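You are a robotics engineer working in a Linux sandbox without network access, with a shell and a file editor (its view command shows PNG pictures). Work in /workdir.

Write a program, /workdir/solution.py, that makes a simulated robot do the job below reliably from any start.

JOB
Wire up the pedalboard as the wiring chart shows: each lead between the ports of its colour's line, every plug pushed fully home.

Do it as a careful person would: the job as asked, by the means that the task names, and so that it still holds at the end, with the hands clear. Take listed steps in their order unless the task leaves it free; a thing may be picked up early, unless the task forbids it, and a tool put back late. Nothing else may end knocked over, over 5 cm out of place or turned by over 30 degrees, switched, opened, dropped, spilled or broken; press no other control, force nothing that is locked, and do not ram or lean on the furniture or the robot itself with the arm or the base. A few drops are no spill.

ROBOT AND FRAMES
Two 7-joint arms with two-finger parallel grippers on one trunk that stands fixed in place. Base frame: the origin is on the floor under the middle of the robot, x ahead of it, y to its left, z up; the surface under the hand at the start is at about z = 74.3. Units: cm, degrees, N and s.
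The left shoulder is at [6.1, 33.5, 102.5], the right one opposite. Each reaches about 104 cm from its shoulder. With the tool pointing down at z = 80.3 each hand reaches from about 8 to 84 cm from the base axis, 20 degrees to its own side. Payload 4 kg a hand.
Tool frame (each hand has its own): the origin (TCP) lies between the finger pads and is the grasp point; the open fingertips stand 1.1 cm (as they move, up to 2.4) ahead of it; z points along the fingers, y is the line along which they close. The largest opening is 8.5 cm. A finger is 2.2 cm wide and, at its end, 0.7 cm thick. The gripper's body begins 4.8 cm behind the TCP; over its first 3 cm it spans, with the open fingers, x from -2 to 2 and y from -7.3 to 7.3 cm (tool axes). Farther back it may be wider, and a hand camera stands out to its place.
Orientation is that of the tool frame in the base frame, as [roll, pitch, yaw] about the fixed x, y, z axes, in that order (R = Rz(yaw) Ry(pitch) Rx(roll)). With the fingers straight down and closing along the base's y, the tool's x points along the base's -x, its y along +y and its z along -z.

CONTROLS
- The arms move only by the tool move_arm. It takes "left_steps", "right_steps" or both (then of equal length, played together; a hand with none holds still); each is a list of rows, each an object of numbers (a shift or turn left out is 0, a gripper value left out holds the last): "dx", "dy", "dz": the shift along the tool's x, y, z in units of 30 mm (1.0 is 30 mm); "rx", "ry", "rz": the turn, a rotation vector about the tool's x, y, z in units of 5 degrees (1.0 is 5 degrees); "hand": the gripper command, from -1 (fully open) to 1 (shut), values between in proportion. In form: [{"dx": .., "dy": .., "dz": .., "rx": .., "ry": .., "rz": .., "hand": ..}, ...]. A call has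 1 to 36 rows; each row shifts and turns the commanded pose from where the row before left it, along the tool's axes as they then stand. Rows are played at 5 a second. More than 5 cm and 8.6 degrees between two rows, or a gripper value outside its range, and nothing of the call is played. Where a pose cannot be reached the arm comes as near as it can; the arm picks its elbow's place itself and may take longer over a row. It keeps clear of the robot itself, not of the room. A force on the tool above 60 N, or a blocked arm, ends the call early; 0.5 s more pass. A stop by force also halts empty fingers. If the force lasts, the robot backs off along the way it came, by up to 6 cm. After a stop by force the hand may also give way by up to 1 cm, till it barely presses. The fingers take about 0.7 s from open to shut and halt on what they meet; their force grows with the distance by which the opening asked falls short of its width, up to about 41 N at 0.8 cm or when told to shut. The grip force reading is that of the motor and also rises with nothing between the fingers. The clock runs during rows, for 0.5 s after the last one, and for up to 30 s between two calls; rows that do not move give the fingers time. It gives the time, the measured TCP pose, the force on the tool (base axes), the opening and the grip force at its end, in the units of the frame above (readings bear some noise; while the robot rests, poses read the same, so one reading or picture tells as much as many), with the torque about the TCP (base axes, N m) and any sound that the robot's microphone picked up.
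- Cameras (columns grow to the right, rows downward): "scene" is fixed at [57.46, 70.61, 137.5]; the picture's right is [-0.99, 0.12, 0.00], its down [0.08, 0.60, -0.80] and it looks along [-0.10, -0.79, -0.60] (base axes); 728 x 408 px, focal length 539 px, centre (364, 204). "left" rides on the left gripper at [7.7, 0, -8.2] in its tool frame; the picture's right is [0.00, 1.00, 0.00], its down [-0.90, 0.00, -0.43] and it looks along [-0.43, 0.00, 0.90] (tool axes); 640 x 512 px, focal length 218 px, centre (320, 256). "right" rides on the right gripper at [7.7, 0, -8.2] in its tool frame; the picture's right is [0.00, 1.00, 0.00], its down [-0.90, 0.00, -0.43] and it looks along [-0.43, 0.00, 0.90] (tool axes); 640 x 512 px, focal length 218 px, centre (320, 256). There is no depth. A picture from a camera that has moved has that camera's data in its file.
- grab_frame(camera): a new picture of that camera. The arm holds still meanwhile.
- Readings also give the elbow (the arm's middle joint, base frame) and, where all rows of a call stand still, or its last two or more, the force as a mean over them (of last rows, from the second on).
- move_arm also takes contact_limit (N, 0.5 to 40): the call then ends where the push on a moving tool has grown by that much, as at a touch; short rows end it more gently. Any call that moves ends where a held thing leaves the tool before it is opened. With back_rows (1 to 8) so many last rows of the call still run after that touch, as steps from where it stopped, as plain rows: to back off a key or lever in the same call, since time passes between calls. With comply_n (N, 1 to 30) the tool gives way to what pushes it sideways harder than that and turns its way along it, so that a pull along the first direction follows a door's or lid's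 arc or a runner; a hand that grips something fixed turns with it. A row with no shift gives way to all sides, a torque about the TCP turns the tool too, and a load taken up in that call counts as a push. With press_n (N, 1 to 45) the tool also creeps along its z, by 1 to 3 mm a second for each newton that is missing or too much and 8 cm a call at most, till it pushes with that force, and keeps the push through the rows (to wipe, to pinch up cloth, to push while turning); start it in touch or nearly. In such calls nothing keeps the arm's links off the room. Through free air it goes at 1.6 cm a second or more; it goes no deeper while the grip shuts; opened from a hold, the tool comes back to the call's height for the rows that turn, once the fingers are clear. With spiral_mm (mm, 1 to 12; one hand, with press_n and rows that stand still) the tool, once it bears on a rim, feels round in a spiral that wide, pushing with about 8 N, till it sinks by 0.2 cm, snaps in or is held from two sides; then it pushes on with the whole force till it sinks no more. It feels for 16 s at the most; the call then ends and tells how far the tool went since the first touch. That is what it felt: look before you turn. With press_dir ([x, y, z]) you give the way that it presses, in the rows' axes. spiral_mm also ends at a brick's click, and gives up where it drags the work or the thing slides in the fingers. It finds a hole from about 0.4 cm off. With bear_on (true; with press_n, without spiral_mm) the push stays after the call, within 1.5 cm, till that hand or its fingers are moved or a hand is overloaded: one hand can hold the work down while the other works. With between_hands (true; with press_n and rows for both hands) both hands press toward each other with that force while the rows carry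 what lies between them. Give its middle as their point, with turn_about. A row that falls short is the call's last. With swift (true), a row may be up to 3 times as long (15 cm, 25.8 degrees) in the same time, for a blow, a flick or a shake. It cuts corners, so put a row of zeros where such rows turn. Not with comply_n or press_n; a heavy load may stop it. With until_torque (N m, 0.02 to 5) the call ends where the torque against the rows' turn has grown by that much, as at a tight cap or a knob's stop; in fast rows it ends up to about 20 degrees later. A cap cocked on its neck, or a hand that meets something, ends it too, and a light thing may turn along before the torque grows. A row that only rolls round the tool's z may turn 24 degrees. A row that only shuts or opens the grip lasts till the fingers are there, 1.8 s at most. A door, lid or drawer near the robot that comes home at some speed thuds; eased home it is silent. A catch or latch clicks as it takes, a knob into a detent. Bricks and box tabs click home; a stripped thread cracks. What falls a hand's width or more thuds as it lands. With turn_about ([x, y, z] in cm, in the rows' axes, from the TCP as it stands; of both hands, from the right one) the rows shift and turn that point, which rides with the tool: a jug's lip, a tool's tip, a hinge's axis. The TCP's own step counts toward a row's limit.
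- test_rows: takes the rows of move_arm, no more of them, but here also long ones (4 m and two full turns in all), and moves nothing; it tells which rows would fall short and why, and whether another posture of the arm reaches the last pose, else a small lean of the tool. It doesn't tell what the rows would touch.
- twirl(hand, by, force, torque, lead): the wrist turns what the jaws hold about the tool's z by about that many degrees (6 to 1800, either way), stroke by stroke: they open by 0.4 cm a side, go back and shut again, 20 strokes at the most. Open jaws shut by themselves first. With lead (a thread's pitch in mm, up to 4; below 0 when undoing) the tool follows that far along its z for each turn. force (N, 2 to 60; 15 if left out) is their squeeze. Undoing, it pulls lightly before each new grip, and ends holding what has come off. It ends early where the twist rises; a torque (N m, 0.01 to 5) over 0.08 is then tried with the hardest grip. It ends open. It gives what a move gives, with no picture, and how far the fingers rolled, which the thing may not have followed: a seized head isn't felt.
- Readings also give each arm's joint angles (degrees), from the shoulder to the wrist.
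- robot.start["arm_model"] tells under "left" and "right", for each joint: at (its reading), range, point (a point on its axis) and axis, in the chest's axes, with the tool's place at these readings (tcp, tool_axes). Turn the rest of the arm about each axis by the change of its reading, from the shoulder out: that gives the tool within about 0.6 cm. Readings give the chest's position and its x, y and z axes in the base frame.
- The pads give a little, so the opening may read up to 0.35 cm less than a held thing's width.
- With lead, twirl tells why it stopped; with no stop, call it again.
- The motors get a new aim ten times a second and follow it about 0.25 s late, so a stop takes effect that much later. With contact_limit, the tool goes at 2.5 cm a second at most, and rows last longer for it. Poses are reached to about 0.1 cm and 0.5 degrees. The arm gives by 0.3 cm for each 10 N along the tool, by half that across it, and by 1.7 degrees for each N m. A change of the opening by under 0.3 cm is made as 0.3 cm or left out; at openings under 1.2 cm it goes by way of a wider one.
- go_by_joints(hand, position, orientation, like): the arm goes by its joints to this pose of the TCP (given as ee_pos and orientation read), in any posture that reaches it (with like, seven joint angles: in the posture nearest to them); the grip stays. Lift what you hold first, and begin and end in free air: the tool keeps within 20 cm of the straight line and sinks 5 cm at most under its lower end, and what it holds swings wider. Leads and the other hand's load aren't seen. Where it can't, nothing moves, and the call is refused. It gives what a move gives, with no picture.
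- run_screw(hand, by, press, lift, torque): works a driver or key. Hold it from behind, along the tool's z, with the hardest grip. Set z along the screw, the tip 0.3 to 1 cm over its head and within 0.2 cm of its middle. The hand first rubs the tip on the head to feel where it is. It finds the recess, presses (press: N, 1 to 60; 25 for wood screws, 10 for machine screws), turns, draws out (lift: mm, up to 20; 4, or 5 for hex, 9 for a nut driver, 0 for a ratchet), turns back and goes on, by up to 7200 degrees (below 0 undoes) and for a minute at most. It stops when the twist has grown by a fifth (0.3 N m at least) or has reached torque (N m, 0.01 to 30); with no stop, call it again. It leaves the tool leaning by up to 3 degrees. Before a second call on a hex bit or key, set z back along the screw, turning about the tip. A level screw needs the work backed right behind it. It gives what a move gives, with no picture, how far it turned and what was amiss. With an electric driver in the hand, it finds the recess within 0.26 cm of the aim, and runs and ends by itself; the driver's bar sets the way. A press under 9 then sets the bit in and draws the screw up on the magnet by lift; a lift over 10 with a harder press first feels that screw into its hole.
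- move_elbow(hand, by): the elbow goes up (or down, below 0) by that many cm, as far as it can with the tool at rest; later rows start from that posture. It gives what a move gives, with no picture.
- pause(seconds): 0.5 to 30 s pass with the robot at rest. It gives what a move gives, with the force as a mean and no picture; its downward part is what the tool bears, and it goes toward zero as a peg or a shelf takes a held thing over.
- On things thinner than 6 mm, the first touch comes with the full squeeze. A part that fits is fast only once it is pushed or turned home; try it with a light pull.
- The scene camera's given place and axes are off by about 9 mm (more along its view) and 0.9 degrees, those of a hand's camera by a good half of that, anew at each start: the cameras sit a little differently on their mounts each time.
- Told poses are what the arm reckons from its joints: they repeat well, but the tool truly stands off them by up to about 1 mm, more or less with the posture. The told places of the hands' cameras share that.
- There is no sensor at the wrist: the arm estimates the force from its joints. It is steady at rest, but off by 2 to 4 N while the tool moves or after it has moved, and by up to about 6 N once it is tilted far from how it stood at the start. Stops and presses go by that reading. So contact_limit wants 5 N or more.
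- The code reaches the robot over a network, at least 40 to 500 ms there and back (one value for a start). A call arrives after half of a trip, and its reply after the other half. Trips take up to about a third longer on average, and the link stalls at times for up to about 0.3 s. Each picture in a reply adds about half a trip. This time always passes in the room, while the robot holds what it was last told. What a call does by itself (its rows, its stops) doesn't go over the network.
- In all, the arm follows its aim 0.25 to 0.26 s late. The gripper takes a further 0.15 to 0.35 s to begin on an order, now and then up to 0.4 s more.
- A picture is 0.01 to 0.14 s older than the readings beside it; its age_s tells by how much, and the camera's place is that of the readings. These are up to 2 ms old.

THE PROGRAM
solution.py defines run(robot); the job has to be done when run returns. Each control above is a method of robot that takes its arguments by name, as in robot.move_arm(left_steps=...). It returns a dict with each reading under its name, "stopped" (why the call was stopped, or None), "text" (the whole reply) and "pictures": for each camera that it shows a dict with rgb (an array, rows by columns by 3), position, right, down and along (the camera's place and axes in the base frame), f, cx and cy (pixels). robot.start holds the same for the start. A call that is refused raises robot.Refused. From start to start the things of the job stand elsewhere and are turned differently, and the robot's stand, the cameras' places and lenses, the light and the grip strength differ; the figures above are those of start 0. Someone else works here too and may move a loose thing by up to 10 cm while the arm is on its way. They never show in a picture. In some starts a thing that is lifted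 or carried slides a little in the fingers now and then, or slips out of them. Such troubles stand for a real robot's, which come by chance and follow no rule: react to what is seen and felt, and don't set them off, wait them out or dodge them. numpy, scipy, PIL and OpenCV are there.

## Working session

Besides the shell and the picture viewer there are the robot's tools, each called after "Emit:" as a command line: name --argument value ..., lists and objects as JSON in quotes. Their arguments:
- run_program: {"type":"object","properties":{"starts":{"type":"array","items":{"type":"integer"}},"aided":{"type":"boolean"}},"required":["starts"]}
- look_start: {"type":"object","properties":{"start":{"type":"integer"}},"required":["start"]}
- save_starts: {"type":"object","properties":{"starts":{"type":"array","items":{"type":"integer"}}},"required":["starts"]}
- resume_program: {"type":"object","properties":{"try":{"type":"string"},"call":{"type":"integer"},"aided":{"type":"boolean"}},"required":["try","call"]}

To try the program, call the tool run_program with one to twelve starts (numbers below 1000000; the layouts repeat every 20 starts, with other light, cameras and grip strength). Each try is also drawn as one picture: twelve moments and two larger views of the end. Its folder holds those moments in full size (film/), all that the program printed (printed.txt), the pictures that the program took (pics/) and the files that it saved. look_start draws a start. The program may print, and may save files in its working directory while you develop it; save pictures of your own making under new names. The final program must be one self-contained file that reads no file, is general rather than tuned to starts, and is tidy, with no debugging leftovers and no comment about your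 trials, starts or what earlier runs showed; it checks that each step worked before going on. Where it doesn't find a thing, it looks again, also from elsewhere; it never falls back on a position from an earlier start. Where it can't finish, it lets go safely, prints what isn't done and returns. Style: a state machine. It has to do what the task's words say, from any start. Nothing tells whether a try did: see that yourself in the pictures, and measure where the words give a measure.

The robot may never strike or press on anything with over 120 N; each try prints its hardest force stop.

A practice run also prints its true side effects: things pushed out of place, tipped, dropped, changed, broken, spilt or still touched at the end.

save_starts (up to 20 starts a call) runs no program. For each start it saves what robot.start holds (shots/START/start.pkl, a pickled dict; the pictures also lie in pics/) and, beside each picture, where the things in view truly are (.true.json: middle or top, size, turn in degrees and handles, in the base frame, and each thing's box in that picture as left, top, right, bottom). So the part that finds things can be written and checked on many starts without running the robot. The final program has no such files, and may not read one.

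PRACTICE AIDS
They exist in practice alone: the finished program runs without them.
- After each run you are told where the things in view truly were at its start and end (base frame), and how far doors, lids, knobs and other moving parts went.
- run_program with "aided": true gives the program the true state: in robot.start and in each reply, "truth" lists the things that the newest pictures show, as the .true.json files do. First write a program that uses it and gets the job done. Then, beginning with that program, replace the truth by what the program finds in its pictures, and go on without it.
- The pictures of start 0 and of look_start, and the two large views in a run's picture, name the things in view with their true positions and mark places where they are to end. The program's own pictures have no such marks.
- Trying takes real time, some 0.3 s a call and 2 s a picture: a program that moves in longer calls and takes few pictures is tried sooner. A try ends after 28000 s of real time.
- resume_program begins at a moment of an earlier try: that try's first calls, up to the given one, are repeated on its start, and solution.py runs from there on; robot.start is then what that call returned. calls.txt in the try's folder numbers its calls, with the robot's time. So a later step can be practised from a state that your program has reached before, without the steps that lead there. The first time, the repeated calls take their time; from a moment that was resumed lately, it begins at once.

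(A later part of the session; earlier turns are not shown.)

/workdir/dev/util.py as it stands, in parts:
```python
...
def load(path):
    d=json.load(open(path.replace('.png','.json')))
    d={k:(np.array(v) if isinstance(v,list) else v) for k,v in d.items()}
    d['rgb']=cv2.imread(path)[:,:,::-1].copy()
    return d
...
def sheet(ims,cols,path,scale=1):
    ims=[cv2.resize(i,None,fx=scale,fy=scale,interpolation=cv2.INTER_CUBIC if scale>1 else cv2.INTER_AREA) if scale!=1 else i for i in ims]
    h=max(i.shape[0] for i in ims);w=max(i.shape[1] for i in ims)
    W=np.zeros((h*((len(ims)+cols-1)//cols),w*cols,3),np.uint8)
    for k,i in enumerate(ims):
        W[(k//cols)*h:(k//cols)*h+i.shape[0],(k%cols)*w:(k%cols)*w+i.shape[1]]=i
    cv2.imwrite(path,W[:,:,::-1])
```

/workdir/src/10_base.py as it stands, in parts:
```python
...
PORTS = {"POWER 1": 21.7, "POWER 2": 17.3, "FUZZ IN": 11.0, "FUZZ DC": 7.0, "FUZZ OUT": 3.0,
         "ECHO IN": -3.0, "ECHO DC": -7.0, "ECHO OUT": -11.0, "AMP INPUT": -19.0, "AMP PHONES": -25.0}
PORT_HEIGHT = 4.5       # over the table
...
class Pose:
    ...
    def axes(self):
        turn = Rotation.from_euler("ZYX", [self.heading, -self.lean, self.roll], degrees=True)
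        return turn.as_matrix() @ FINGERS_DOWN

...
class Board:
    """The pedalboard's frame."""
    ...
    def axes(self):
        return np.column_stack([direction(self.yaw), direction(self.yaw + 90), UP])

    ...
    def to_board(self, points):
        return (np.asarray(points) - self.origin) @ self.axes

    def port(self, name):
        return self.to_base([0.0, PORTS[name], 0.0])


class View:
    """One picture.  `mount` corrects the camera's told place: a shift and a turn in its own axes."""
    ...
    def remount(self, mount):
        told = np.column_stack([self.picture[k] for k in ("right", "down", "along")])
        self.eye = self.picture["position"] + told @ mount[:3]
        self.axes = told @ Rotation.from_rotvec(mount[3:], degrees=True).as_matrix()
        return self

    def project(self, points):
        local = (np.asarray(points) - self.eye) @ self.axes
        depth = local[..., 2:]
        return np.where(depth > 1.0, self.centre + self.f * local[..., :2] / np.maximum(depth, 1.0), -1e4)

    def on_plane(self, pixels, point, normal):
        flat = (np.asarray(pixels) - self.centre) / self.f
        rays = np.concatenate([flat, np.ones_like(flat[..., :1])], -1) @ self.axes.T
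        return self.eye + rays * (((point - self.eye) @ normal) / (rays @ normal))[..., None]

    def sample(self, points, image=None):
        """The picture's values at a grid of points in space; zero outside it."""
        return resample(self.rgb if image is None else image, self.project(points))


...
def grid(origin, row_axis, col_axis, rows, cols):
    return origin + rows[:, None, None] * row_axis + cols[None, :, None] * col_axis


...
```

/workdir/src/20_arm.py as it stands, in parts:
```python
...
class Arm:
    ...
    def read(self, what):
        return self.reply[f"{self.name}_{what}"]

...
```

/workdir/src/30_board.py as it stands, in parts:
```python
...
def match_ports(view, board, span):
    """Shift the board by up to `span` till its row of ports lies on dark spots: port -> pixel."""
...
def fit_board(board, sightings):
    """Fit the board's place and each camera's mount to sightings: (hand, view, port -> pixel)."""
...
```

```bash
cd /workdir; cat src/30_board.py; cat dev/e3.py; cat dev/util.py dev/show.py dev/crop.py dev/pr.sh
```

```text
# ---------------------------------------------------------------- finding the board

def rough_board(views):
    """Find the orange and the blue pedal side by side, seen from above."""
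    xs, ys = np.arange(15.0, 100.0, 0.5), np.arange(-60.0, 60.0, 0.5)
    points = grid((SURFACE + PORT_HEIGHT + DEVICE_TOP) * UP, np.eye(3)[0], np.eye(3)[1], xs, ys)
    best = (0.0, None)
    for view in views:
        hue, saturation = hue_and_saturation(view.sample(points))
        orange = ((hue > 10) & (hue < 32) & (saturation > 0.62)).astype(np.float32)
        blue = ((hue > 200) & (hue < 240) & (saturation > 0.4)).astype(np.float32)
        offsets = grid(np.zeros(3), np.eye(3)[0], np.eye(3)[1], *[np.arange(-20.0, 20.1, 0.5)] * 2)
        for yaw in range(-45, 46, 2):
            local = Board(np.zeros(3), yaw).to_board(offsets)
            fits = []
            for mask, middle in ((orange, PORTS["FUZZ DC"]), (blue, PORTS["ECHO DC"])):
                outside = np.maximum(np.abs(local[..., 0] - 4.0) - 5.0, np.abs(local[..., 1] - middle) - 5.9)
                top, rim = outside < 0, (outside > 0) & (outside < 4.0)
                fits.append(cv2.filter2D(mask, -1, (top / top.sum() - rim / rim.sum()).astype(np.float32)))
            score = np.minimum(*fits) + 0.5 * np.maximum(*fits) * (np.minimum(*fits) > 0.3)
            if score.max() > best[0]:
                place = points[np.unravel_index(score.argmax(), score.shape)]
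                best = (score.max(), Board(place - DEVICE_TOP * UP, float(yaw)))
    return best


FACE_CELL = 0.06


def dark_spots(view, board):
    """Pixels of the round dark spots on the devices' fronts."""
    zs, ys = np.arange(-4.5, 4.5, FACE_CELL), np.arange(-33.0, 30.0, FACE_CELL)
    points = grid(board.origin, UP, board.axes[:, 1], zs, ys)
    grey = cv2.GaussianBlur(view.sample(points).max(axis=2), (0, 0), 0.07 / FACE_CELL)
    radius = int(round(0.58 / FACE_CELL))
    reach = np.hypot(*np.mgrid[-radius:radius + 1, -radius:radius + 1])
    around = cv2.erode(grey, (np.abs(reach - radius + 0.5) < 0.7).astype(np.uint8))
    depth = (around - cv2.GaussianBlur(grey, (0, 0), 0.1 / FACE_CELL)) / (around + 15.0)
    peaks = (depth > 0.12) & (depth == ndimage.maximum_filter(depth, 2 * radius + 1))
    rows, cols = np.mgrid[-radius:radius + 1, -radius:radius + 1]
    spots = []
    for place in np.argwhere(peaks).astype(float):
        rim = around[int(place[0]), int(place[1])]
        for _ in range(3):
            patch = cv2.getRectSubPix(grey, reach.shape, (place[1], place[0]))
            span = max(rim - patch.min(), 1.0)
            weight = np.clip((rim - patch) / span - 0.2, 1e-6, 0.45) * (reach < radius - 1)
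            place += np.array([(weight * rows).sum(), (weight * cols).sum()]) / weight.sum()
        spots.append(board.to_base([0.0, ys[0] + place[1] * FACE_CELL, zs[0] + place[0] * FACE_CELL]))
    return view.project(np.reshape(spots, (-1, 3)))


def match_ports(view, board, span):
    """Shift the board by up to `span` till its row of ports lies on dark spots: port -> pixel."""
    spots = dark_spots(view, board)
    if len(spots) < 4:
        return {}
    tree = cKDTree(spots)
    ys = np.array(list(PORTS.values()))
    best = np.zeros(4)
    for reach, count, limit in ((span, 15, 7.0), (span / 4.0, 9, 3.0)):
        steps = np.linspace(-reach, reach, count)
        tries = best + np.stack(np.meshgrid(steps[::2], steps, steps / 2.0, steps[::2] / 35.0), -1).reshape(-1, 4)
        x, y, z, slant = tries.T[:, :, None]
        local = np.stack([x + slant * ys, y + ys, z + 0.0 * ys], -1)
        miss, nearest = tree.query(view.project(board.to_base(local)), distance_upper_bound=limit)
        k = np.argmin((np.minimum(miss, limit) ** 2).sum(axis=1))
        best = tries[k]
    found = {name: spots[spot] for name, spot, off in zip(PORTS, nearest[k], miss[k]) if off < 2.5}
    return found if len(found) >= 4 else {}


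def fit_board(board, sightings):
    """Fit the board's place and each camera's mount to sightings: (hand, view, port -> pixel)."""
    hands = list(SIDE)

    def unpack(p):
        return Board(board.origin + p[:3], board.yaw + p[3]), dict(zip(hands, p[4:16].reshape(2, 6)))

    def errors(p):
        trial, mounts = unpack(p)
        parts = [p[4:16] / 0.5, p[16:] / 0.04]
        for (hand, view, ports), wobble in zip(sightings, p[16:].reshape(-1, 3)):
            points = trial.to_base([[0.0, PORTS[name], 0.0] for name in ports]) + wobble
            parts.append((view.remount(mounts[hand]).project(points) - list(ports.values())).ravel() / 0.35)
        return np.concatenate(parts)

    fit = least_squares(errors, np.zeros(16 + 3 * len(sightings)), loss="soft_l1", f_scale=1.5)
    return *unpack(fit.x), 0.35 * np.median(np.abs(errors(fit.x)[len(fit.x) - 4:]))


import pickle
def log(*a): print(*a, file=open('log.txt','a'))
def run(robot):
    arms = {n: Arm(robot, n) for n in SIDE}
    data = []
    def snap(arm, tag):
        r = robot.grab_frame(camera=arm.name)
        p = r['pictures'][arm.name]
        data.append(dict(tag=tag, hand=arm.name, pic=p, truth=r.get('truth'), read={k: v for k, v in arm.reply.items() if k not in ('pictures', 'truth', 'text')}))
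        return View(p)
    def go(arm, pose, **kw):
        s = arm.move(pose, **kw); m = arm.pose
        log(arm.name, np.round(pose.pos, 1), round(pose.heading), pose.lean, pose.roll, 'slack %.1f' % arm.slack(pose), 'err', np.round(m.pos-pose.pos, 2), np.round([m.heading-arm.unwrap(pose.heading), m.lean-pose.lean, m.roll-pose.roll], 1), arm.read('joint angles'), arm.read('elbow'), s or '')
    park = lambda a: Pose(np.array([30.0, 55.0*a.side, 104.0]), 80.0*a.side)
    L, R = arms['left'], arms['right']
    if L.pose.pos[1] > 38:
        print(L.call('go_by_joints', hand='left', position=[45, 25, 106], orientation=[180, 0, 180], like=[-10, 20, -30, 85, 10, 78, 155])); L.aim = L.pose
    go(R, park(R))
    go(L, Pose(np.array([44.0, 8.0, 108.0]), 0, 20))
    score, board = rough_board([snap(L, 'top')]); log(score, board)
    for arm in (L, R):
        s = arm.side
        views = [(-10, 4*s, 12, 5*s, 20, 0), (-7, 6*s, 7, 0, 0, 0), (-7, 4*s, 6, 45*s, 0, 0), (-7, 6*s, 6, -20*s, 5, 0), (-8, 4*s, 4, 10*s, 25, 0),
                 (-8, 8*s, 6, 5*s, 10, 20), (-8, 8*s, 6, 5*s, 10, -20), (-8, 16*s, 6, 15*s, 10, 0)]
        go(arm, Pose(board.to_base([-12, 8*s, 20]), board.yaw, 20))
        for x, y, z, h, l, r in views:
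            go(arm, Pose(board.to_base([x, y, z]), board.yaw+h, l, r)); snap(arm, 'cal')
        if arm is L:
            for x, y, z, h, l in [(0, 4, 28, 0, 25), (2, 4, 24, 0, 35)]:
                go(arm, Pose(board.to_base([x, y, z]), board.yaw+h, l, 0)); snap(arm, 'chart')
        go(arm, Pose(board.to_base([-12, 14*s, 14]), board.yaw, 0)); snap(arm, 'table')
        go(arm, Pose(board.to_base([-12, 22*s, 10]), board.yaw+90*s, 0), gap=2.4); snap(arm, 'table2')
        go(arm, park(arm), gap=8.5)
    if board.origin[0] > 66 and board.origin[1] > 12:
        for gap in (2.4, 1.2):
            for hd in (90, 180):
                go(L, Pose(np.array([45.0, 12, 100]), hd), gap=gap)
                go(R, Pose(np.array([45.0, -14, 97]), 0, 0, 0)); go(R, Pose(np.array([50.0, -12, 102]), 0, 0, 60)); snap(R, 'grip')
                data[-1]['other'] = (L.pose.pos, L.pose.axes, L.gap)
    pickle.dump(dict(board=(board.origin, board.yaw), data=data), open('cal.pkl', 'wb'))
import numpy as np, pickle, json, cv2, glob
def load(path):
    d=json.load(open(path.replace('.png','.json')))
    d={k:(np.array(v) if isinstance(v,list) else v) for k,v in d.items()}
    d['rgb']=cv2.imread(path)[:,:,::-1].copy()
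    return d
def ray(p,u,v):
    d=p['along']+p['right']*(u-p['cx'])/p['f']+p['down']*(v-p['cy'])/p['f']
    return d/np.linalg.norm(d)
def proj(p,X):
    d=np.asarray(X)-p['position']; z=d@p['along']
    return np.stack([p['cx']+p['f']*(d@p['right'])/z,p['cy']+p['f']*(d@p['down'])/z],-1)
def tri(obs):
    A=np.zeros((3,3));b=np.zeros(3)
    for p,u,v in obs:
        d=ray(p,u,v);M=np.eye(3)-np.outer(d,d);A+=M;b+=M@p['position']
    X=np.linalg.solve(A,b)
    return X,[np.round(proj(p,X)-[u,v],1) for p,u,v in obs]
def sheet(ims,cols,path,scale=1):
    ims=[cv2.resize(i,None,fx=scale,fy=scale,interpolation=cv2.INTER_CUBIC if scale>1 else cv2.INTER_AREA) if scale!=1 else i for i in ims]
    h=max(i.shape[0] for i in ims);w=max(i.shape[1] for i in ims)
    W=np.zeros((h*((len(ims)+cols-1)//cols),w*cols,3),np.uint8)
    for k,i in enumerate(ims):
        W[(k//cols)*h:(k//cols)*h+i.shape[0],(k%cols)*w:(k%cols)*w+i.shape[1]]=i
    cv2.imwrite(path,W[:,:,::-1])
import sys; sys.path.insert(0,'/workdir/dev')
from util import *
import os
run=sys.argv[1]; cols=int(sys.argv[2]); scale=float(sys.argv[3])
if not os.path.isdir(run): run=sorted(glob.glob('/workdir/runs/*'),key=os.path.getmtime)[-1]
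fs=sorted(glob.glob(run+'/pics/*.png'))
if len(sys.argv)>4:
    want=sys.argv[4:]
    fs=[f for w in want for f in fs if os.path.basename(f).startswith(w)]
else: fs=[f for f in fs if not os.path.basename(f).startswith('000')]
ims=[]
for f in fs:
    im=cv2.imread(f)[:,:,::-1].copy()
    if 'scene' not in f: im=im[::-1,::-1].copy()
    cv2.putText(im,os.path.basename(f)[:-4],(5,20),0,0.7,(255,255,0),2); ims.append(im)
sheet(ims,cols,'/tmp/m0.png',scale)
print(run,len(ims))
import sys; sys.path.insert(0,'/workdir/dev')
from util import *
import os
run=sys.argv[1]; cols=int(sys.argv[2]); scale=float(sys.argv[3]); x0,y0,x1,y1=map(int,sys.argv[4].split(','))
if not os.path.isdir(run): run=sorted(glob.glob('/workdir/runs/*'),key=os.path.getmtime)[-1]
fs=[f for f in sorted(glob.glob(run+'/pics/*.png')) if not os.path.basename(f).startswith('000') and any(w in os.path.basename(f) for w in sys.argv[5:])]
ims=[]
for f in fs:
    im=cv2.imread(f)[y0:y1,x0:x1,::-1][::-1,::-1].copy()
    im=cv2.resize(im,None,fx=scale,fy=scale,interpolation=cv2.INTER_CUBIC)
    im=(255*(im/255.)**0.7).astype(np.uint8)
    cv2.putText(im,os.path.basename(f)[:-4],(5,20),0,0.6,(255,255,0),2); ims.append(im)
sheet(ims,cols,'/tmp/m0.png')
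#!/bin/bash
d=$(ls -dt /workdir/runs/* | head -1); grep -v '^##.*stopped None' $d/printed.txt | cut -c1-${1:-260}
```

```bash
cd /workdir; cat runs/008_start2/log.txt | cut -c1-220; python dev/show.py runs/008_start7 4 0.6
```

```text
right [ 30. -55. 104.] -80 0.0 0.0 slack 20.6 err [ 0.07  0.03 -0.01] [0.  0.  0.1] [-11.1, 3.1, 33.7, 105.0, -1.9, 72.3, 145.3] [8.5, -34.1, 144.5] 
left [ 44.   8. 108.] 0 20 0.0 slack 20.5 err [-0.05 -0.05 -0.07] [-0.1 -0.1  0.1] [6.5, 13.2, -44.7, 92.9, 26.7, 66.4, 122.3] [15.2, 32.68, 143.53] 
1.0504112 Board(origin=array([67.5, 14. , 78.8]), yaw=-3.0)
left [55.9 22.6 98.8] -3 20 0.0 slack 17.8 err [ 0.    0.05 -0.05] [ 0.2 -0.2 -0.3] [-15.2, 22.6, -39.7, 99.0, 27.4, 46.7, 146.9] [21.1, 37.77, 141.51] 
left [57.7 18.5 90.8] 2 20 0 slack 21.8 err [-0.06  0.01 -0.01] [-0.1 -0.2  0. ] [-0.8, 31.1, -29.9, 101.0, 38.6, 39.0, 127.1] [27.41, 33.91, 138.7] 
left [60.8 20.4 85.8] -3 0 0 slack 12.3 err [-0.01 -0.04  0.07] [ 0.  -0.1 -0.2] [-5.5, 49.4, -35.9, 75.6, 29.4, 64.2, 149.5] [37.49, 36.7, 130.18] 
left [60.7 18.4 84.8] 42 0 0 slack 13.1 err [-0.03 -0.   -0.02] [-0.1 -0.2  0. ] [1.9, 48.0, -24.8, 75.5, 20.8, 61.0, 108.6] [37.08, 32.59, 130.8] 
left [60.8 20.4 84.8] -23 5 0 slack 6.9 err [-0.04  0.   -0.05] [-0.1 -0.   0. ] [-9.8, 49.0, -41.2, 82.8, 36.1, 56.5, 164.0] [36.91, 39.09, 130.4] 
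left [59.7 18.4 82.8] 7 25 0 slack 20.0 err [-0.08 -0.    0.02] [ 0.1 -0.2 -0.2] [20.4, 36.8, -1.4, 106.7, 41.0, 18.7, 114.5] [29.81, 24.69, 136.19] 
left [59.9 22.4 84.8] 2 10 20 slack 16.4 err [-0.12  0.04 -0.02] [ 0.  -0.2 -0.3] [18.9, 43.9, -7.2, 84.6, 32.8, 56.7, 132.6] [33.7, 24.09, 132.81] 
left [59.9 22.4 84.8] 2 10 -20 slack 14.0 err [-0.1   0.01  0.  ] [-0.2 -0.  -0. ] [-24.7, 45.9, -41.1, 95.2, 16.0, 35.6, 164.3] [32.9, 46.11, 132.09] 
left [60.3 30.4 84.8] 12 10 0 slack 18.1 err [-0.05  0.02 -0.06] [ 0.  -0.2  0.1] [-11.1, 40.4, -24.7, 92.8, 28.1, 43.4, 141.5] [32.39, 38.8, 134.7] 
left [ 67.7  18.  106.8] -3 25 0 slack 11.1 err [-0.1  -0.08 -0.02] [-0.2 -0.2  0.3] [-1.7, 31.6, -32.9, 69.9, 29.0, 61.2, 150.1] [27.71, 34.3, 138.5] 
left [ 69.7  17.9 102.8] -3 35 0 slack 15.4 err [-0.01  0.02 -0.06] [ 0.  -0.  -0.2] [-0.6, 29.7, -27.8, 84.7, 37.6, 39.3, 139.7] [26.61, 33.79, 139.19] 
left [56.2 28.6 92.8] -3 0 0.0 slack 11.3 err [-0.05 -0.01  0.01] [-0.2  0.1 -0. ] [-15.9, 37.0, -35.4, 84.1, 22.5, 65.9, 160.1] [29.91, 40.49, 136.29] 
left [56.7 36.6 88.8] 87 0 0.0 slack 17.8 err [-0.03 -0.02  0.02] [-0.1 -0.4 -0. ] [-11.2, 36.1, -11.1, 87.1, 7.3, 57.6, 91.4] [30.1, 38.3, 136.61] 
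left [ 30.  55. 104.] 80 0.0 0.0 slack 20.9 err [-0.1   0.01  0.01] [ 0.1 -0.4 -0.3] [-48.2, 3.7, -5.2, 103.9, -0.1, 72.5, 142.9] [7.42, 35.4, 144.49] 
right [55.1  6.6 98.8] -3 20 0.0 slack 10.3 err [ 0.05  0.09 -0.08] [ 0.1 -0.2 -0.3] [42.9, 37.7, -6.3, 67.3, 21.5, 64.0, 122.0] [25.22, -15.9, 135.81] 
right [57.3 10.5 90.8] -8 20 0 slack 8.3 err [ 0.06  0.03 -0.01] [0.1 0.  0. ] [45.7, 48.2, -4.2, 61.9, 22.7, 60.4, 114.2] [28.2, -11.01, 130.61] 
right [60.2  8.4 85.8] -3 0 0 slack 1.9 err [ 0.04 -0.08 -0.01] [-0.3 -0.1  0.1] [33.3, 63.0, -13.9, 37.3, 12.4, 80.6, 134.9] [37.59, -12.9, 121.69] 
right [60.3 10.4 84.8] -48 0 0 slack 0.8 err [-0.03 -0.03  0.02] [-0.2 -0.  -0.2] [36.9, 66.1, -6.8, 31.3, 6.3, 83.1, 91.3] [37.02, -10.3, 119.6] 
right [60.2  8.4 84.8] 17 5 0 slack 4.6 err [ 0.04 -0.07 -0.07] [-0.2 -0.1 -0.1] [32.4, 59.1, -15.9, 48.7, 16.7, 69.4, 151.2] [36.71, -14.2, 124.2] 
right [59.3 10.4 82.8] -13 25 0 slack 9.3 err [ 0.04 -0.09 -0.07] [-0.2 -0.2  0. ] [50.4, 54.9, 4.0, 65.2, 24.2, 50.3, 104.3] [28.4, -6.79, 126.62] 
right [59.1  6.4 84.8] -8 10 20 slack 15.3 err [-0.06 -0.01 -0.04] [-0.2 -0.2  0. ] [20.5, 47.6, -21.6, 80.4, 12.5, 33.9, 131.8] [35.2, -22.69, 131.0] 
right [59.1  6.4 84.8] -8 10 -20 slack -0.2 err [-0.01  0.02  0.  ] [-0.2  0.1  0.1] [45.7, 70.1, 1.2, 26.0, 18.5, 94.4, 124.5] [33.99, -4.99, 116.8] 
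right [58.7 -1.6 84.8] -18 10 0 slack 12.3 err [ 0.03 -0.05 -0.16] [ 0.  -0.  -0.2] [30.0, 47.9, -9.2, 72.8, 18.4, 55.3, 116.2] [33.2, -17.9, 130.81] 
right [54.8  0.6 92.8] -3 0 0.0 slack 8.6 err [-0.09 -0.01 -0.09] [ 0.1 -0.   0. ] [25.7, 45.4, -19.0, 62.7, 13.9, 74.0, 133.9] [33.1, -20.61, 132.21] 
right [54.4 -7.3 88.8] -93 0 0.0 slack 14.2 err [-0.01 -0.03 -0.1 ] [-0.1 -0.2 -0.2] [29.1, 40.1, 2.6, 78.4, -2.2, 61.6, 60.9] [30.0, -20.31, 134.7] 
right [ 30. -55. 104.] -80 0.0 0.0 slack 20.6 err [-0.13 -0.07  0.  ] [-0.1 -0.1  0.1] [-22.5, 3.2, 22.0, 104.7, -1.4, 72.5, 144.8] [8.1, -34.5, 144.49] 
left [ 45.  12. 100.] 90 0.0 0.0 slack 18.6 err [-0.04 -0.05  0.07] [ 0.   0.2 -0. ] [7.6, 23.6, -30.2, 88.8, 12.5, 71.0, 50.1] [22.49, 31.41, 141.21] 
right [ 45. -14.  97.] 0 0 0 slack 21.3 err [-0.01 -0.07 -0.12] [ 0.1 -0.2  0. ] [17.4, 21.8, -11.5, 94.7, 4.6, 64.1, 150.0] [21.0, -28.89, 141.61] 
right [ 50. -12. 102.] 0 0 60 slack 12.5 err [-0.09 -0.03 -0.06] [ 0.1 -0.   0.1] [-48.5, 56.0, -75.6, 100.9, -7.8, 44.6, 175.6] [28.09, -59.5, 126.5] 
left [ 45.  12. 100.] 180 0.0 0.0 slack 18.6 err [0.   0.05 0.12] [0.1 0.1 0.2] [20.6, 21.0, -10.4, 89.3, 3.7, 70.0, -31.6] [20.22, 28.21, 141.81] 
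right [ 45. -14.  97.] 0 0 0 slack 21.3 err [ 0.01 -0.12 -0.04] [-0.3 -0.2  0.1] [-8.4, 30.2, -52.0, 93.6, 25.0, 68.8, 130.5] [26.4, -36.81, 139.12] 
right [ 50. -12. 102.] 0 0 60 slack 12.5 err [-0.04 -0.02  0.  ] [ 0.  -0.   0.1] [-49.7, 64.8, -86.7, 100.9, 11.2, 44.6, 158.5] [29.59, -62.61, 120.87] 
left [ 45.  12. 100.] 90 0.0 0.0 slack 18.6 err [-0.03  0.01  0.11] [ 0.  -0.1  0.1] [7.8, 23.4, -29.4, 88.8, 11.7, 70.9, 50.9] [22.41, 31.4, 141.21] 
right [ 45. -14.  97.] 0 0 0 slack 21.3 err [ 0.01 -0.04 -0.03] [ 0.  -0.  -0.1] [-11.6, 33.1, -59.3, 93.6, 29.9, 70.7, 126.2] [27.91, -38.39, 138.02] 
right [ 50. -12. 102.] 0 0 60 slack 12.5 err [-0.04 -0.01 -0.1 ] [ 0.  -0.2 -0.2] [-49.5, 64.5, -86.4, 100.8, 11.2, 44.6, 158.4] [29.59, -62.39, 121.09] 
left [ 45.  12. 100.] 180 0.0 0.0 slack 18.6 err [-0.04  0.03  0.07] [ 0.  -0.1  0.2] [21.2, 20.9, -9.7, 89.6, 3.5, 69.6, -31.4] [20.11, 28.1, 141.81] 
right [ 45. -14.  97.] 0 0 0 slack 21.3 err [ 0.02 -0.03 -0.08] [-0.3 -0.2  0.1] [-11.7, 33.2, -59.2, 93.5, 29.7, 70.7, 126.1] [27.91, -38.4, 138.0] 
right [ 50. -12. 102.] 0 0 60 slack 12.5 err [-0.08  0.03  0.  ] [0.  0.2 0. ] [-49.6, 65.2, -87.3, 101.0, 12.4, 44.6, 157.6] [29.7, -62.6, 120.7] 
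runs/008_start7 23
```

View /tmp/m0.png

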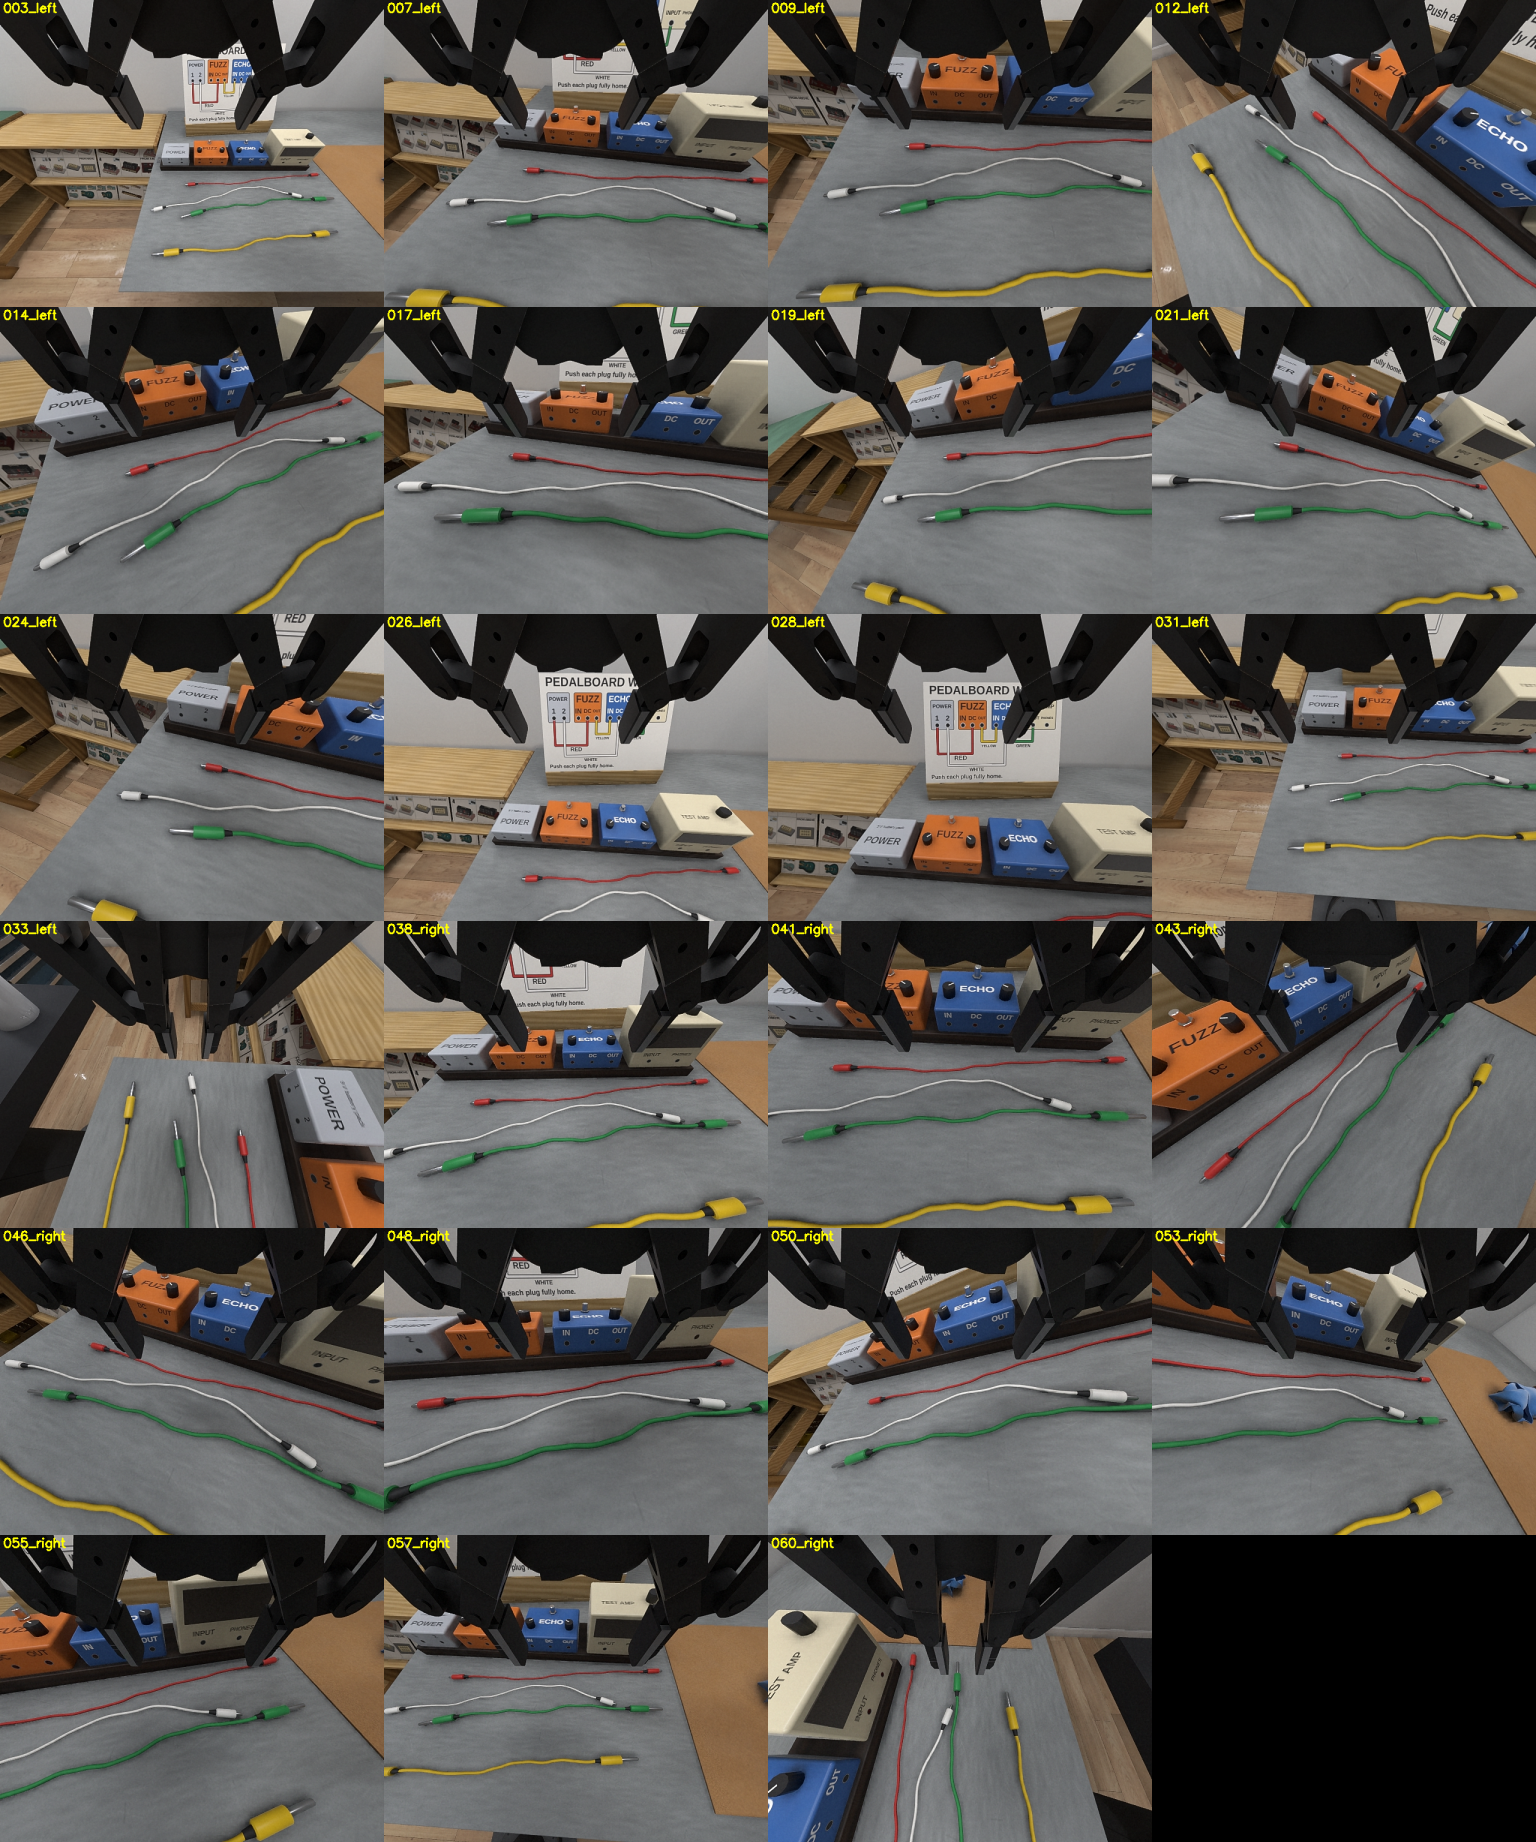

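```bash
cd /workdir; cat > dev/a1.py <<'E'
import sys,pickle,glob,time
exec(open('/workdir/src/10_base.py').read()); exec(open('/workdir/src/30_board.py').read())
np.set_printoptions(precision=2,suppress=True,linewidth=200)
d=pickle.load(open('runs/008_start7/cal.pkl','rb'))
for t in d['data'][0]['truth']: print(t)
out={}
for f in sorted(glob.glob('runs/008_start*/cal.pkl')):
    d=pickle.load(open(f,'rb')); board=Board(*d['board'])
    S=[];t0=time.time()
    for e in d['data']:
        if e['tag']=='cal':
            v=View(e['pic']); m=match_ports(v,board,2.5); S.append((e['hand'],v,m))
    print(f,[len(s[2]) for s in S],time.time()-t0)
    S=[s for s in S if s[2]]
    b,m,res=fit_board(board,S)
    print(b,m['left'],m['right'],res)
    out[f]=(b,m,S)
    E={}
    for h,v,ports in S:
        v.remount(m[h])
        for n,px in ports.items():
            p=b.to_board(v.on_plane(px,b.origin,b.axes[:,0])); E.setdefault(n,[]).append(p[1:]-[PORTS[n],0])
    print('  dy',np.array([np.median(E[n],0)[0] if n in E else np.nan for n in PORTS]),' dz',np.array([np.median(E[n],0)[1] if n in E else np.nan for n in PORTS]))
E
python dev/a1.py
```

```text
{'name': 'yellow patch lead', 'centre': [41.3, -6.6, 74.3], 'corners': [[39.8, 10.0, 74.6], [43.2, -23.3, 74.6], [43.2, -23.3, 74.6], [39.8, 10.0, 74.6]], 'top_z': 74.7}
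{'name': 'yellow plug', 'centre': [39.4, 13.7, 74.6], 'size': [1.3, 1.4, 7.4], 'yaw': 13.0, 'tilt': 90, 'foot_top_z': [74.0, 75.3]}
{'name': 'yellow plug', 'centre': [43.5, -26.9, 74.6], 'size': [1.3, 1.4, 7.4], 'yaw': 26.0, 'tilt': 90, 'foot_top_z': [74.0, 75.3]}
{'name': 'green patch lead', 'centre': [51.8, -12.7, 74.3], 'corners': [[49.5, 3.8, 74.6], [52.9, -29.4, 74.6], [52.9, -29.4, 74.6], [49.5, 3.8, 74.6]], 'top_z': 74.7}
{'name': 'green plug', 'centre': [48.5, 7.4, 74.6], 'size': [1.3, 1.4, 7.4], 'yaw': 20.0, 'tilt': 90, 'foot_top_z': [74.0, 75.3]}
{'name': 'green plug', 'centre': [53.0, -33.1, 74.6], 'size': [1.3, 1.4, 7.4], 'yaw': 7.0, 'tilt': 90, 'foot_top_z': [74.0, 75.3]}
{'name': 'red power lead', 'centre': [60.1, -14.4, 74.3], 'corners': [[58.5, 5.8, 74.6], [62.1, -34.5, 74.6], [62.1, -34.5, 74.6], [58.5, 5.8, 74.6]], 'top_z': 74.6}
{'name': 'red plug', 'centre': [58.3, 7.9, 74.6], 'size': [1.1, 1.2, 4.4], 'yaw': -175.0, 'tilt': 90, 'foot_top_z': [74.0, 75.1]}
{'name': 'red plug', 'centre': [62.3, -36.6, 74.6], 'size': [1.1, 1.2, 4.4], 'yaw': 7.0, 'tilt': 90, 'foot_top_z': [74.0, 75.1]}
{'name': 'white power lead', 'centre': [54.6, -4.0, 74.3], 'corners': [[50.5, 15.6, 74.6], [54.9, -23.5, 74.6], [54.9, -23.5, 74.6], [50.5, 15.6, 74.6]], 'top_z': 74.6}
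{'name': 'white plug', 'centre': [49.9, 17.7, 74.6], 'size': [1.1, 1.2, 4.4], 'yaw': 32.0, 'tilt': 90, 'foot_top_z': [74.0, 75.1]}
{'name': 'white plug', 'centre': [54.2, -25.6, 74.6], 'size': [1.1, 1.2, 4.4], 'yaw': 7.0, 'tilt': 90, 'foot_top_z': [74.0, 75.1]}
{'name': 'blue duster', 'centre': [58.4, -68.1, 76.4], 'corners': [[54.3, -59.4, 77.6], [53.9, -79.5, 74.7], [58.4, -82.0, 74.4], [60.5, -59.4, 74.4]], 'top_z': 79.7, 'own_corners': [[62.3, -66.2, 74.4], [55.9, -58.4, 74.4], [64.6, -67.8, 76.7], [54.6, -79.9, 74.4]], 'lies_open': 0.22}
runs/008_start0/cal.pkl [10, 6, 6, 5, 7, 5, 7, 5, 10, 8, 8, 6, 7, 7, 4, 6] 1.0037589073181152
Board(origin=array([54.81, -0.99, 78.5 ]), yaw=np.float64(0.15325848512659546)) [-0.09  0.48 -0.18 -0.12  0.01 -0.43] [-0.41  0.07  0.02 -0.05 -0.48  0.1 ] 0.09769410743317053
  dy [-0.01 -0.    0.01  0.01  0.01  0.01 -0.02 -0.05  0.09 -0.03]  dz [-0.01  0.01 -0.01  0.   -0.02 -0.   -0.01 -0.01 -0.01 -0.01]
runs/008_start11/cal.pkl [10, 6, 7, 7, 6, 5, 8, 5, 10, 8, 7, 5, 7, 8, 6, 6] 1.006237506866455
Board(origin=array([59.79,  9.1 , 78.47]), yaw=np.float64(0.24256143364383886)) [ 0.08 -0.27  0.32  0.1  -0.19 -0.25] [ 0.17 -0.84 -0.16 -0.08 -0.51 -0.31] 0.0778510130454606
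  dy [-0.03 -0.02  0.01  0.    0.    0.   -0.02 -0.06  0.08  0.02]  dz [ 0.01  0.02  0.    0.   -0.    0.01  0.   -0.01 -0.02 -0.02]
runs/008_start14/cal.pkl [10, 7, 7, 6, 6, 6, 7, 5, 10, 7, 7, 5, 9, 10, 7, 6] 1.037102460861206
Board(origin=array([49.77, -1.01, 78.44]), yaw=np.float64(-0.07225576256266741)) [-0.17  0.   -0.01 -0.39 -0.01  0.3 ] [-0.01 -0.45 -1.58  0.    0.28 -0.01] 0.08236428389986372
  dy [-0.04 -0.02 -0.    0.01  0.02 -0.01 -0.04 -0.07  0.09  0.02]  dz [ 0.01  0.01  0.    0.    0.    0.   -0.   -0.02  0.    0.01]
runs/008_start16/cal.pkl [10, 7, 8, 5, 6, 6, 7, 6, 10, 8, 6, 6, 8, 8, 5, 5] 0.984675407409668
Board(origin=array([59.77,  9.05, 78.51]), yaw=np.float64(0.2515062114581439)) [-0.2   0.03 -0.05 -0.26 -0.4  -0.22] [ 0.3  -0.16 -0.36 -0.69 -0.31  0.05] 0.10403186170492518
  dy [-0.04 -0.01  0.02  0.02  0.01  0.   -0.03 -0.04  0.07  0.02]  dz [ 0.    0.02  0.01  0.   -0.01 -0.01 -0.01 -0.   -0.02 -0.02]
runs/008_start17/cal.pkl [10, 5, 6, 5, 6, 4, 7, 5, 10, 7, 5, 6, 8, 7, 4, 6] 1.0471527576446533
Board(origin=array([69.75, -1.  , 78.48]), yaw=np.float64(0.13766672023472415)) [-0.27  0.32  0.06  0.1  -0.24  0.59] [ 0.02  0.3  -0.86  0.39 -0.14  0.11] 0.07427034992355175
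  dy [-0.03 -0.01  0.01  0.01  0.01 -0.01 -0.03 -0.05  0.07 -0.01]  dz [-0.    0.01  0.    0.01  0.    0.01  0.01 -0.   -0.01 -0.02]
runs/008_start2/cal.pkl [10, 7, 7, 6, 7, 0, 7, 5, 10, 7, 6, 6, 7, 7, 4, 4] 1.0527470111846924
Board(origin=array([69.74, 13.94, 78.5 ]), yaw=np.float64(0.12317170142741629)) [-0.1  -0.28 -0.08 -0.41  0.26  0.05] [ 0.12  0.46  0.36 -0.38  0.08  0.17] 0.09699955472210318
  dy [-0.03 -0.01  0.03  0.02  0.02  0.   -0.02 -0.04  0.11  0.02]  dz [-0.01  0.01 -0.01  0.01 -0.02  0.02  0.   -0.   -0.02 -0.  ]
runs/008_start4/cal.pkl [10, 6, 8, 5, 6, 5, 9, 5, 10, 8, 7, 5, 8, 7, 6, 7] 1.0804271697998047
Board(origin=array([54.73, -0.97, 78.54]), yaw=np.float64(0.27859473883280694)) [ 0.31  0.01 -0.52  0.23 -0.49 -0.12] [ 0.39  0.49  0.3  -0.21 -0.04  0.32] 0.09070954065614954
  dy [-0.01 -0.01 -0.    0.01  0.01  0.01 -0.02 -0.04  0.09  0.01]  dz [-0.01  0.01 -0.    0.01  0.01 -0.   -0.    0.    0.01 -0.  ]
runs/008_start5/cal.pkl [10, 5, 7, 6, 5, 4, 7, 4, 10, 7, 7, 6, 7, 8, 0, 5] 1.0700547695159912
Board(origin=array([64.77,  8.96, 78.48]), yaw=np.float64(0.19921442065232386)) [-0.48  0.94  1.89 -0.02 -0.25 -0.01] [ 0.28 -0.04 -0.2  -0.13 -0.35 -0.04] 0.08288072522856282
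  dy [-0.04 -0.01 -0.   -0.   -0.   -0.02 -0.02 -0.05  0.09  0.01]  dz [-0.    0.    0.    0.    0.    0.    0.   -0.   -0.01  0.01]
runs/008_start7/cal.pkl [10, 6, 6, 5, 5, 5, 7, 5, 10, 7, 8, 6, 6, 7, 4, 6] 1.1123967170715332
Board(origin=array([64.75, -6.01, 78.5 ]), yaw=np.float64(0.09270192498877661)) [-0.27  0.02 -0.43 -0.16 -0.08 -0.23] [ 0.27  0.36  0.75  0.4  -0.15 -0.31] 0.08384459772841522
  dy [-0.03 -0.02  0.01  0.01  0.01  0.   -0.03 -0.05  0.07 -0.  ]  dz [-0.    0.   -0.   -0.    0.    0.    0.   -0.   -0.02 -0.01]
runs/008_start9/cal.pkl [10, 6, 8, 6, 6, 5, 8, 5, 10, 8, 7, 6, 8, 8, 6, 5] 1.0104656219482422
Board(origin=array([54.81, 14.02, 78.51]), yaw=np.float64(0.22202627911192785)) [-0.09 -0.02  0.73  0.25 -0.19 -0.16] [-0.08 -0.82  1.27 -0.05 -0.07  0.22] 0.09922014939994028
  dy [-0.04 -0.01  0.    0.02  0.   -0.01 -0.02 -0.04  0.05 -0.03]  dz [ 0.01  0.   -0.   -0.    0.    0.01  0.02 -0.    0.01  0.01]
```

```bash
cd /workdir; cat > dev/a2.py <<'E'
import sys,pickle,glob,time
exec(open('/workdir/src/10_base.py').read()); exec(open('/workdir/src/30_board.py').read())
np.set_printoptions(precision=3,suppress=True,linewidth=200)
names=list(PORTS)
ALL=[]
for f in sorted(glob.glob('runs/008_start*/cal.pkl')):
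    d=pickle.load(open(f,'rb')); board=Board(*d['board'])
    S=[]
    for e in d['data']:
        if e['tag']=='cal':
            v=View(e['pic']); m=match_ports(v,board,2.5); S.append((e['hand'],v,m))
    S=[s for s in S if s[2]]
    b,m,res=fit_board(board,S)
    def un(p): return p[:30].reshape(10,3), dict(left=p[30:36],right=p[36:42]), dict(left=p[42],right=p[43])
    P0=np.array([b.port(n) for n in names])
    f0={id(v):v.f for h,v,_ in S}
    def err(p):
        P,M,F=un(p); out=[p[30:42]/1.0,p[42:44]/0.02,p[44:]/0.04]
        for (h,v,ports),w in zip(S,p[44:].reshape(-1,3)):
            v.f=f0[id(v)]*(1+F[h])
            out.append((v.remount(M[h]).project(np.array([P[names.index(n)] for n in ports])+w)-list(ports.values())).ravel()/0.2)
        return np.concatenate(out)
    r=least_squares(err,np.r_[P0.ravel(),m['left'],m['right'],0,0,np.zeros(3*len(S))],loss='soft_l1')
    P,M,F=un(r.x)
    P=P-[[0,PORTS[n],0] for n in names]; o=P[2:8].mean(0)
    print(f[9:17],o,M['left'],M['right'],round(F['left'],4),round(F['right'],4),S[0][1].picture['f'],S[-1][1].picture['f'])
    ALL.append(P-o)
print(np.mean(ALL,0).T); print(np.std(ALL,0).T)
E
python dev/a2.py
```

```text
start0/c [54.769 -0.977 78.527] [-0.146  0.481 -0.184 -0.12   0.138 -0.434] [-0.442  0.099  0.067 -0.023 -0.306  0.075] 0.0 0.0018 218.3 218.3
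start11/ [59.744  9.113 78.492] [ 0.047 -0.263  0.295  0.084 -0.056 -0.138] [ 0.129 -0.82  -0.085 -0.026 -0.288 -0.237] 0.0003 -0.0013 218.3 218.3
start14/ [49.727 -1.006 78.466] [-0.229 -0.011 -0.045 -0.432  0.152  0.35 ] [-0.075 -0.424 -1.526  0.05   0.506  0.01 ] 0.0011 0.0009 218.3 218.3
start16/ [59.715  9.035 78.526] [-0.238  0.026 -0.007 -0.247 -0.365 -0.164] [ 0.269 -0.147 -0.242 -0.655 -0.22   0.098] -0.0017 -0.0023 218.3 218.3
start17/ [69.724 -1.019 78.494] [-0.341  0.301  0.022  0.052 -0.093  0.689] [-0.049  0.298 -0.766  0.401  0.027  0.203] 0.001 -0.001 218.3 218.3
start2/c [69.702 13.953 78.521] [-0.136 -0.283 -0.067 -0.425  0.351  0.123] [ 0.102  0.465  0.317 -0.353  0.21   0.218] -0.0003 0.0052 218.3 218.3
start4/c [54.695 -0.968 78.563] [ 0.254  0.016 -0.569  0.199 -0.368 -0.046] [ 0.361  0.503  0.353 -0.203  0.168  0.371] 0.0036 0.0024 218.3 218.3
start5/c [64.733  8.943 78.508] [-0.511  0.93   1.85  -0.065 -0.205  0.054] [ 0.243 -0.002 -0.12  -0.063 -0.228 -0.012] 0.0021 -0.0009 218.3 218.3
start7/c [64.725 -6.007 78.521] [-0.326  0.002 -0.476 -0.213  0.084 -0.208] [ 0.215  0.405  0.832  0.488  0.051 -0.293] 0.0006 -0.001 218.3 218.3
start9/c [54.783 13.995 78.535] [-0.127 -0.041  0.63   0.197 -0.192 -0.231] [-0.083 -0.781  1.294 -0.055 -0.062  0.127] 0.0062 0.0021 218.3 218.3
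[[-0.001 -0.007 -0.004 -0.002  0.001 -0.     0.003  0.002  0.012  0.019]
 [-0.01  -0.014 -0.007 -0.004 -0.001  0.002  0.004  0.006  0.2    0.192]
 [-0.014 -0.005 -0.004 -0.003 -0.002  0.002  0.002  0.004  0.002  0.001]]
[[0.04  0.032 0.017 0.012 0.006 0.005 0.011 0.019 0.028 0.035]
 [0.031 0.021 0.008 0.004 0.004 0.003 0.006 0.009 0.024 0.032]
 [0.038 0.029 0.017 0.01  0.004 0.005 0.013 0.015 0.032 0.04 ]]
```

```bash
cd /workdir; sed -i 's/"AMP INPUT": -19.0, "AMP PHONES": -25.0/"AMP INPUT": -18.8, "AMP PHONES": -24.8/' src/10_base.py; cat > dev/a3.py <<'E'
import sys,pickle,glob,time
sys.path.insert(0,'dev'); from util import sheet
exec(open('/workdir/src/10_base.py').read()); exec(open('/workdir/src/30_board.py').read())
d=pickle.load(open('runs/008_start2/cal.pkl','rb'))
ims=[]
for e in d['data']:
    if e['tag']!='grip': continue
    v=View(e['pic'],np.array([0.102,0.465,0.317,-0.353,0.21,0.218])); pos,ax,gap=e['other']
    lat=ax[:,1] if abs(ax[0,1])>.7 else ax[:,0]
    zs=np.arange(-26,4,0.05); ys=np.arange(-12,12,0.05)
    im=v.sample(grid(pos,ax[:,2],lat,zs,ys)); im=(255*(im/255)**0.5).astype(np.uint8)
    for k in range(-12,12,2): cv2.line(im,(int((k+12)*20),0),(int((k+12)*20),600),(0,255,255) if k else (255,0,0),1) if k%4==0 else None
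    for k in range(-24,4,4):
        y=int((k+2.39+26)*20); cv2.line(im,(0,y),(480,y),(0,255,255),1); cv2.putText(im,str(-k),(0,y),0,.5,(255,0,0))
    ims.append(im)
sheet(ims,4,'/tmp/m0.png')
E
python dev/a3.py; python - <<'E'
import pickle,json,glob,numpy as np
for k in range(20):
    T={}
    for f in glob.glob(f'/workdir/shots/{k}/**/*.true.json',recursive=True):
        j=json.load(open(f)); j=j if isinstance(j,list) else j.get('things',j)
        for t in j:
            T[(t['name'],tuple(np.round(t['centre'],0)))]=t
    print(k,' '.join('%s(%.0f,%.0f)'%(n[0][0],n[1][0],n[1][1]) for n in sorted(T) if 'plug' in n[0]), set(n[0] for n in T if 'plug' not in n[0] and 'lead' not in n[0]))
E
```

```text
0 g(40,20) g(42,-20) r(43,12) r(45,-33) w(50,13) w(51,-32) y(27,15) y(32,-25) {'blue duster'}
1 g(46,-22) g(47,19) r(42,14) r(44,-31) w(50,-28) w(55,16) y(33,20) y(37,-21) set()
2 g(56,-7) g(59,34) r(54,30) r(55,-15) w(66,-8) w(67,37) y(41,-8) y(44,32) set()
3 g(48,17) g(57,-23) r(41,-16) r(42,29) w(53,-23) w(55,22) y(36,-18) y(38,23) {'wiring chart'}
4 g(42,-25) g(42,16) r(38,-26) r(39,18) w(42,24) w(48,-21) y(29,14) y(32,-27) {'wiring chart', 'blue duster'}
5 g(52,-9) g(52,32) r(48,24) r(51,-20) w(56,-17) w(60,27) y(42,-13) y(43,28) set()
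6 g(61,23) g(62,-18) r(42,29) r(44,-16) w(58,-11) w(59,33) y(36,32) y(39,-9) set()
7 g(48,7) g(53,-33) r(58,8) r(62,-37) w(50,18) w(54,-26) y(39,14) y(44,-27) set()
8 g(47,15) g(48,-26) r(43,15) r(44,-30) w(54,-30) w(54,15) y(35,-30) y(37,11) {'blue duster'}
9 g(40,29) g(43,-11) r(31,36) r(36,-9) w(44,28) w(46,-16) y(28,-15) y(33,25) set()
10 g(46,32) g(48,-8) r(42,-20) r(44,25) w(52,-17) w(53,28) y(35,31) y(36,-10) set()
11 g(46,-11) g(46,30) r(41,-16) r(43,29) w(50,-21) w(52,24) y(34,26) y(37,-14) {'blue duster'}
12 g(41,20) g(43,-21) r(36,27) r(38,-18) w(43,28) w(46,-17) y(30,23) y(33,-18) {'wiring chart'}
13 g(56,21) g(58,-20) r(51,30) r(52,-15) w(61,27) w(66,-18) y(48,-19) y(48,22) set()
14 g(38,-23) g(39,18) r(33,-24) r(35,20) w(42,16) w(44,-28) y(24,17) y(28,-23) {'wiring chart'}
15 g(47,-24) g(47,16) r(38,16) r(39,-28) w(44,8) w(55,-36) y(31,-34) y(39,6) {'wiring chart'}
16 g(48,-9) g(56,31) r(43,-19) r(43,25) w(50,24) w(57,-20) y(38,26) y(39,-15) {'wiring chart'}
17 g(56,-28) g(57,12) r(51,-32) r(65,10) w(61,-22) w(62,22) y(42,-29) y(44,11) set()
18 g(42,22) g(44,-19) r(34,20) r(40,-25) w(48,24) w(49,-21) y(28,-26) y(29,15) {'wiring chart', 'blue duster'}
19 g(54,-11) g(54,30) r(44,-13) r(50,31) w(57,-17) w(59,28) y(40,-15) y(41,26) set()
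```

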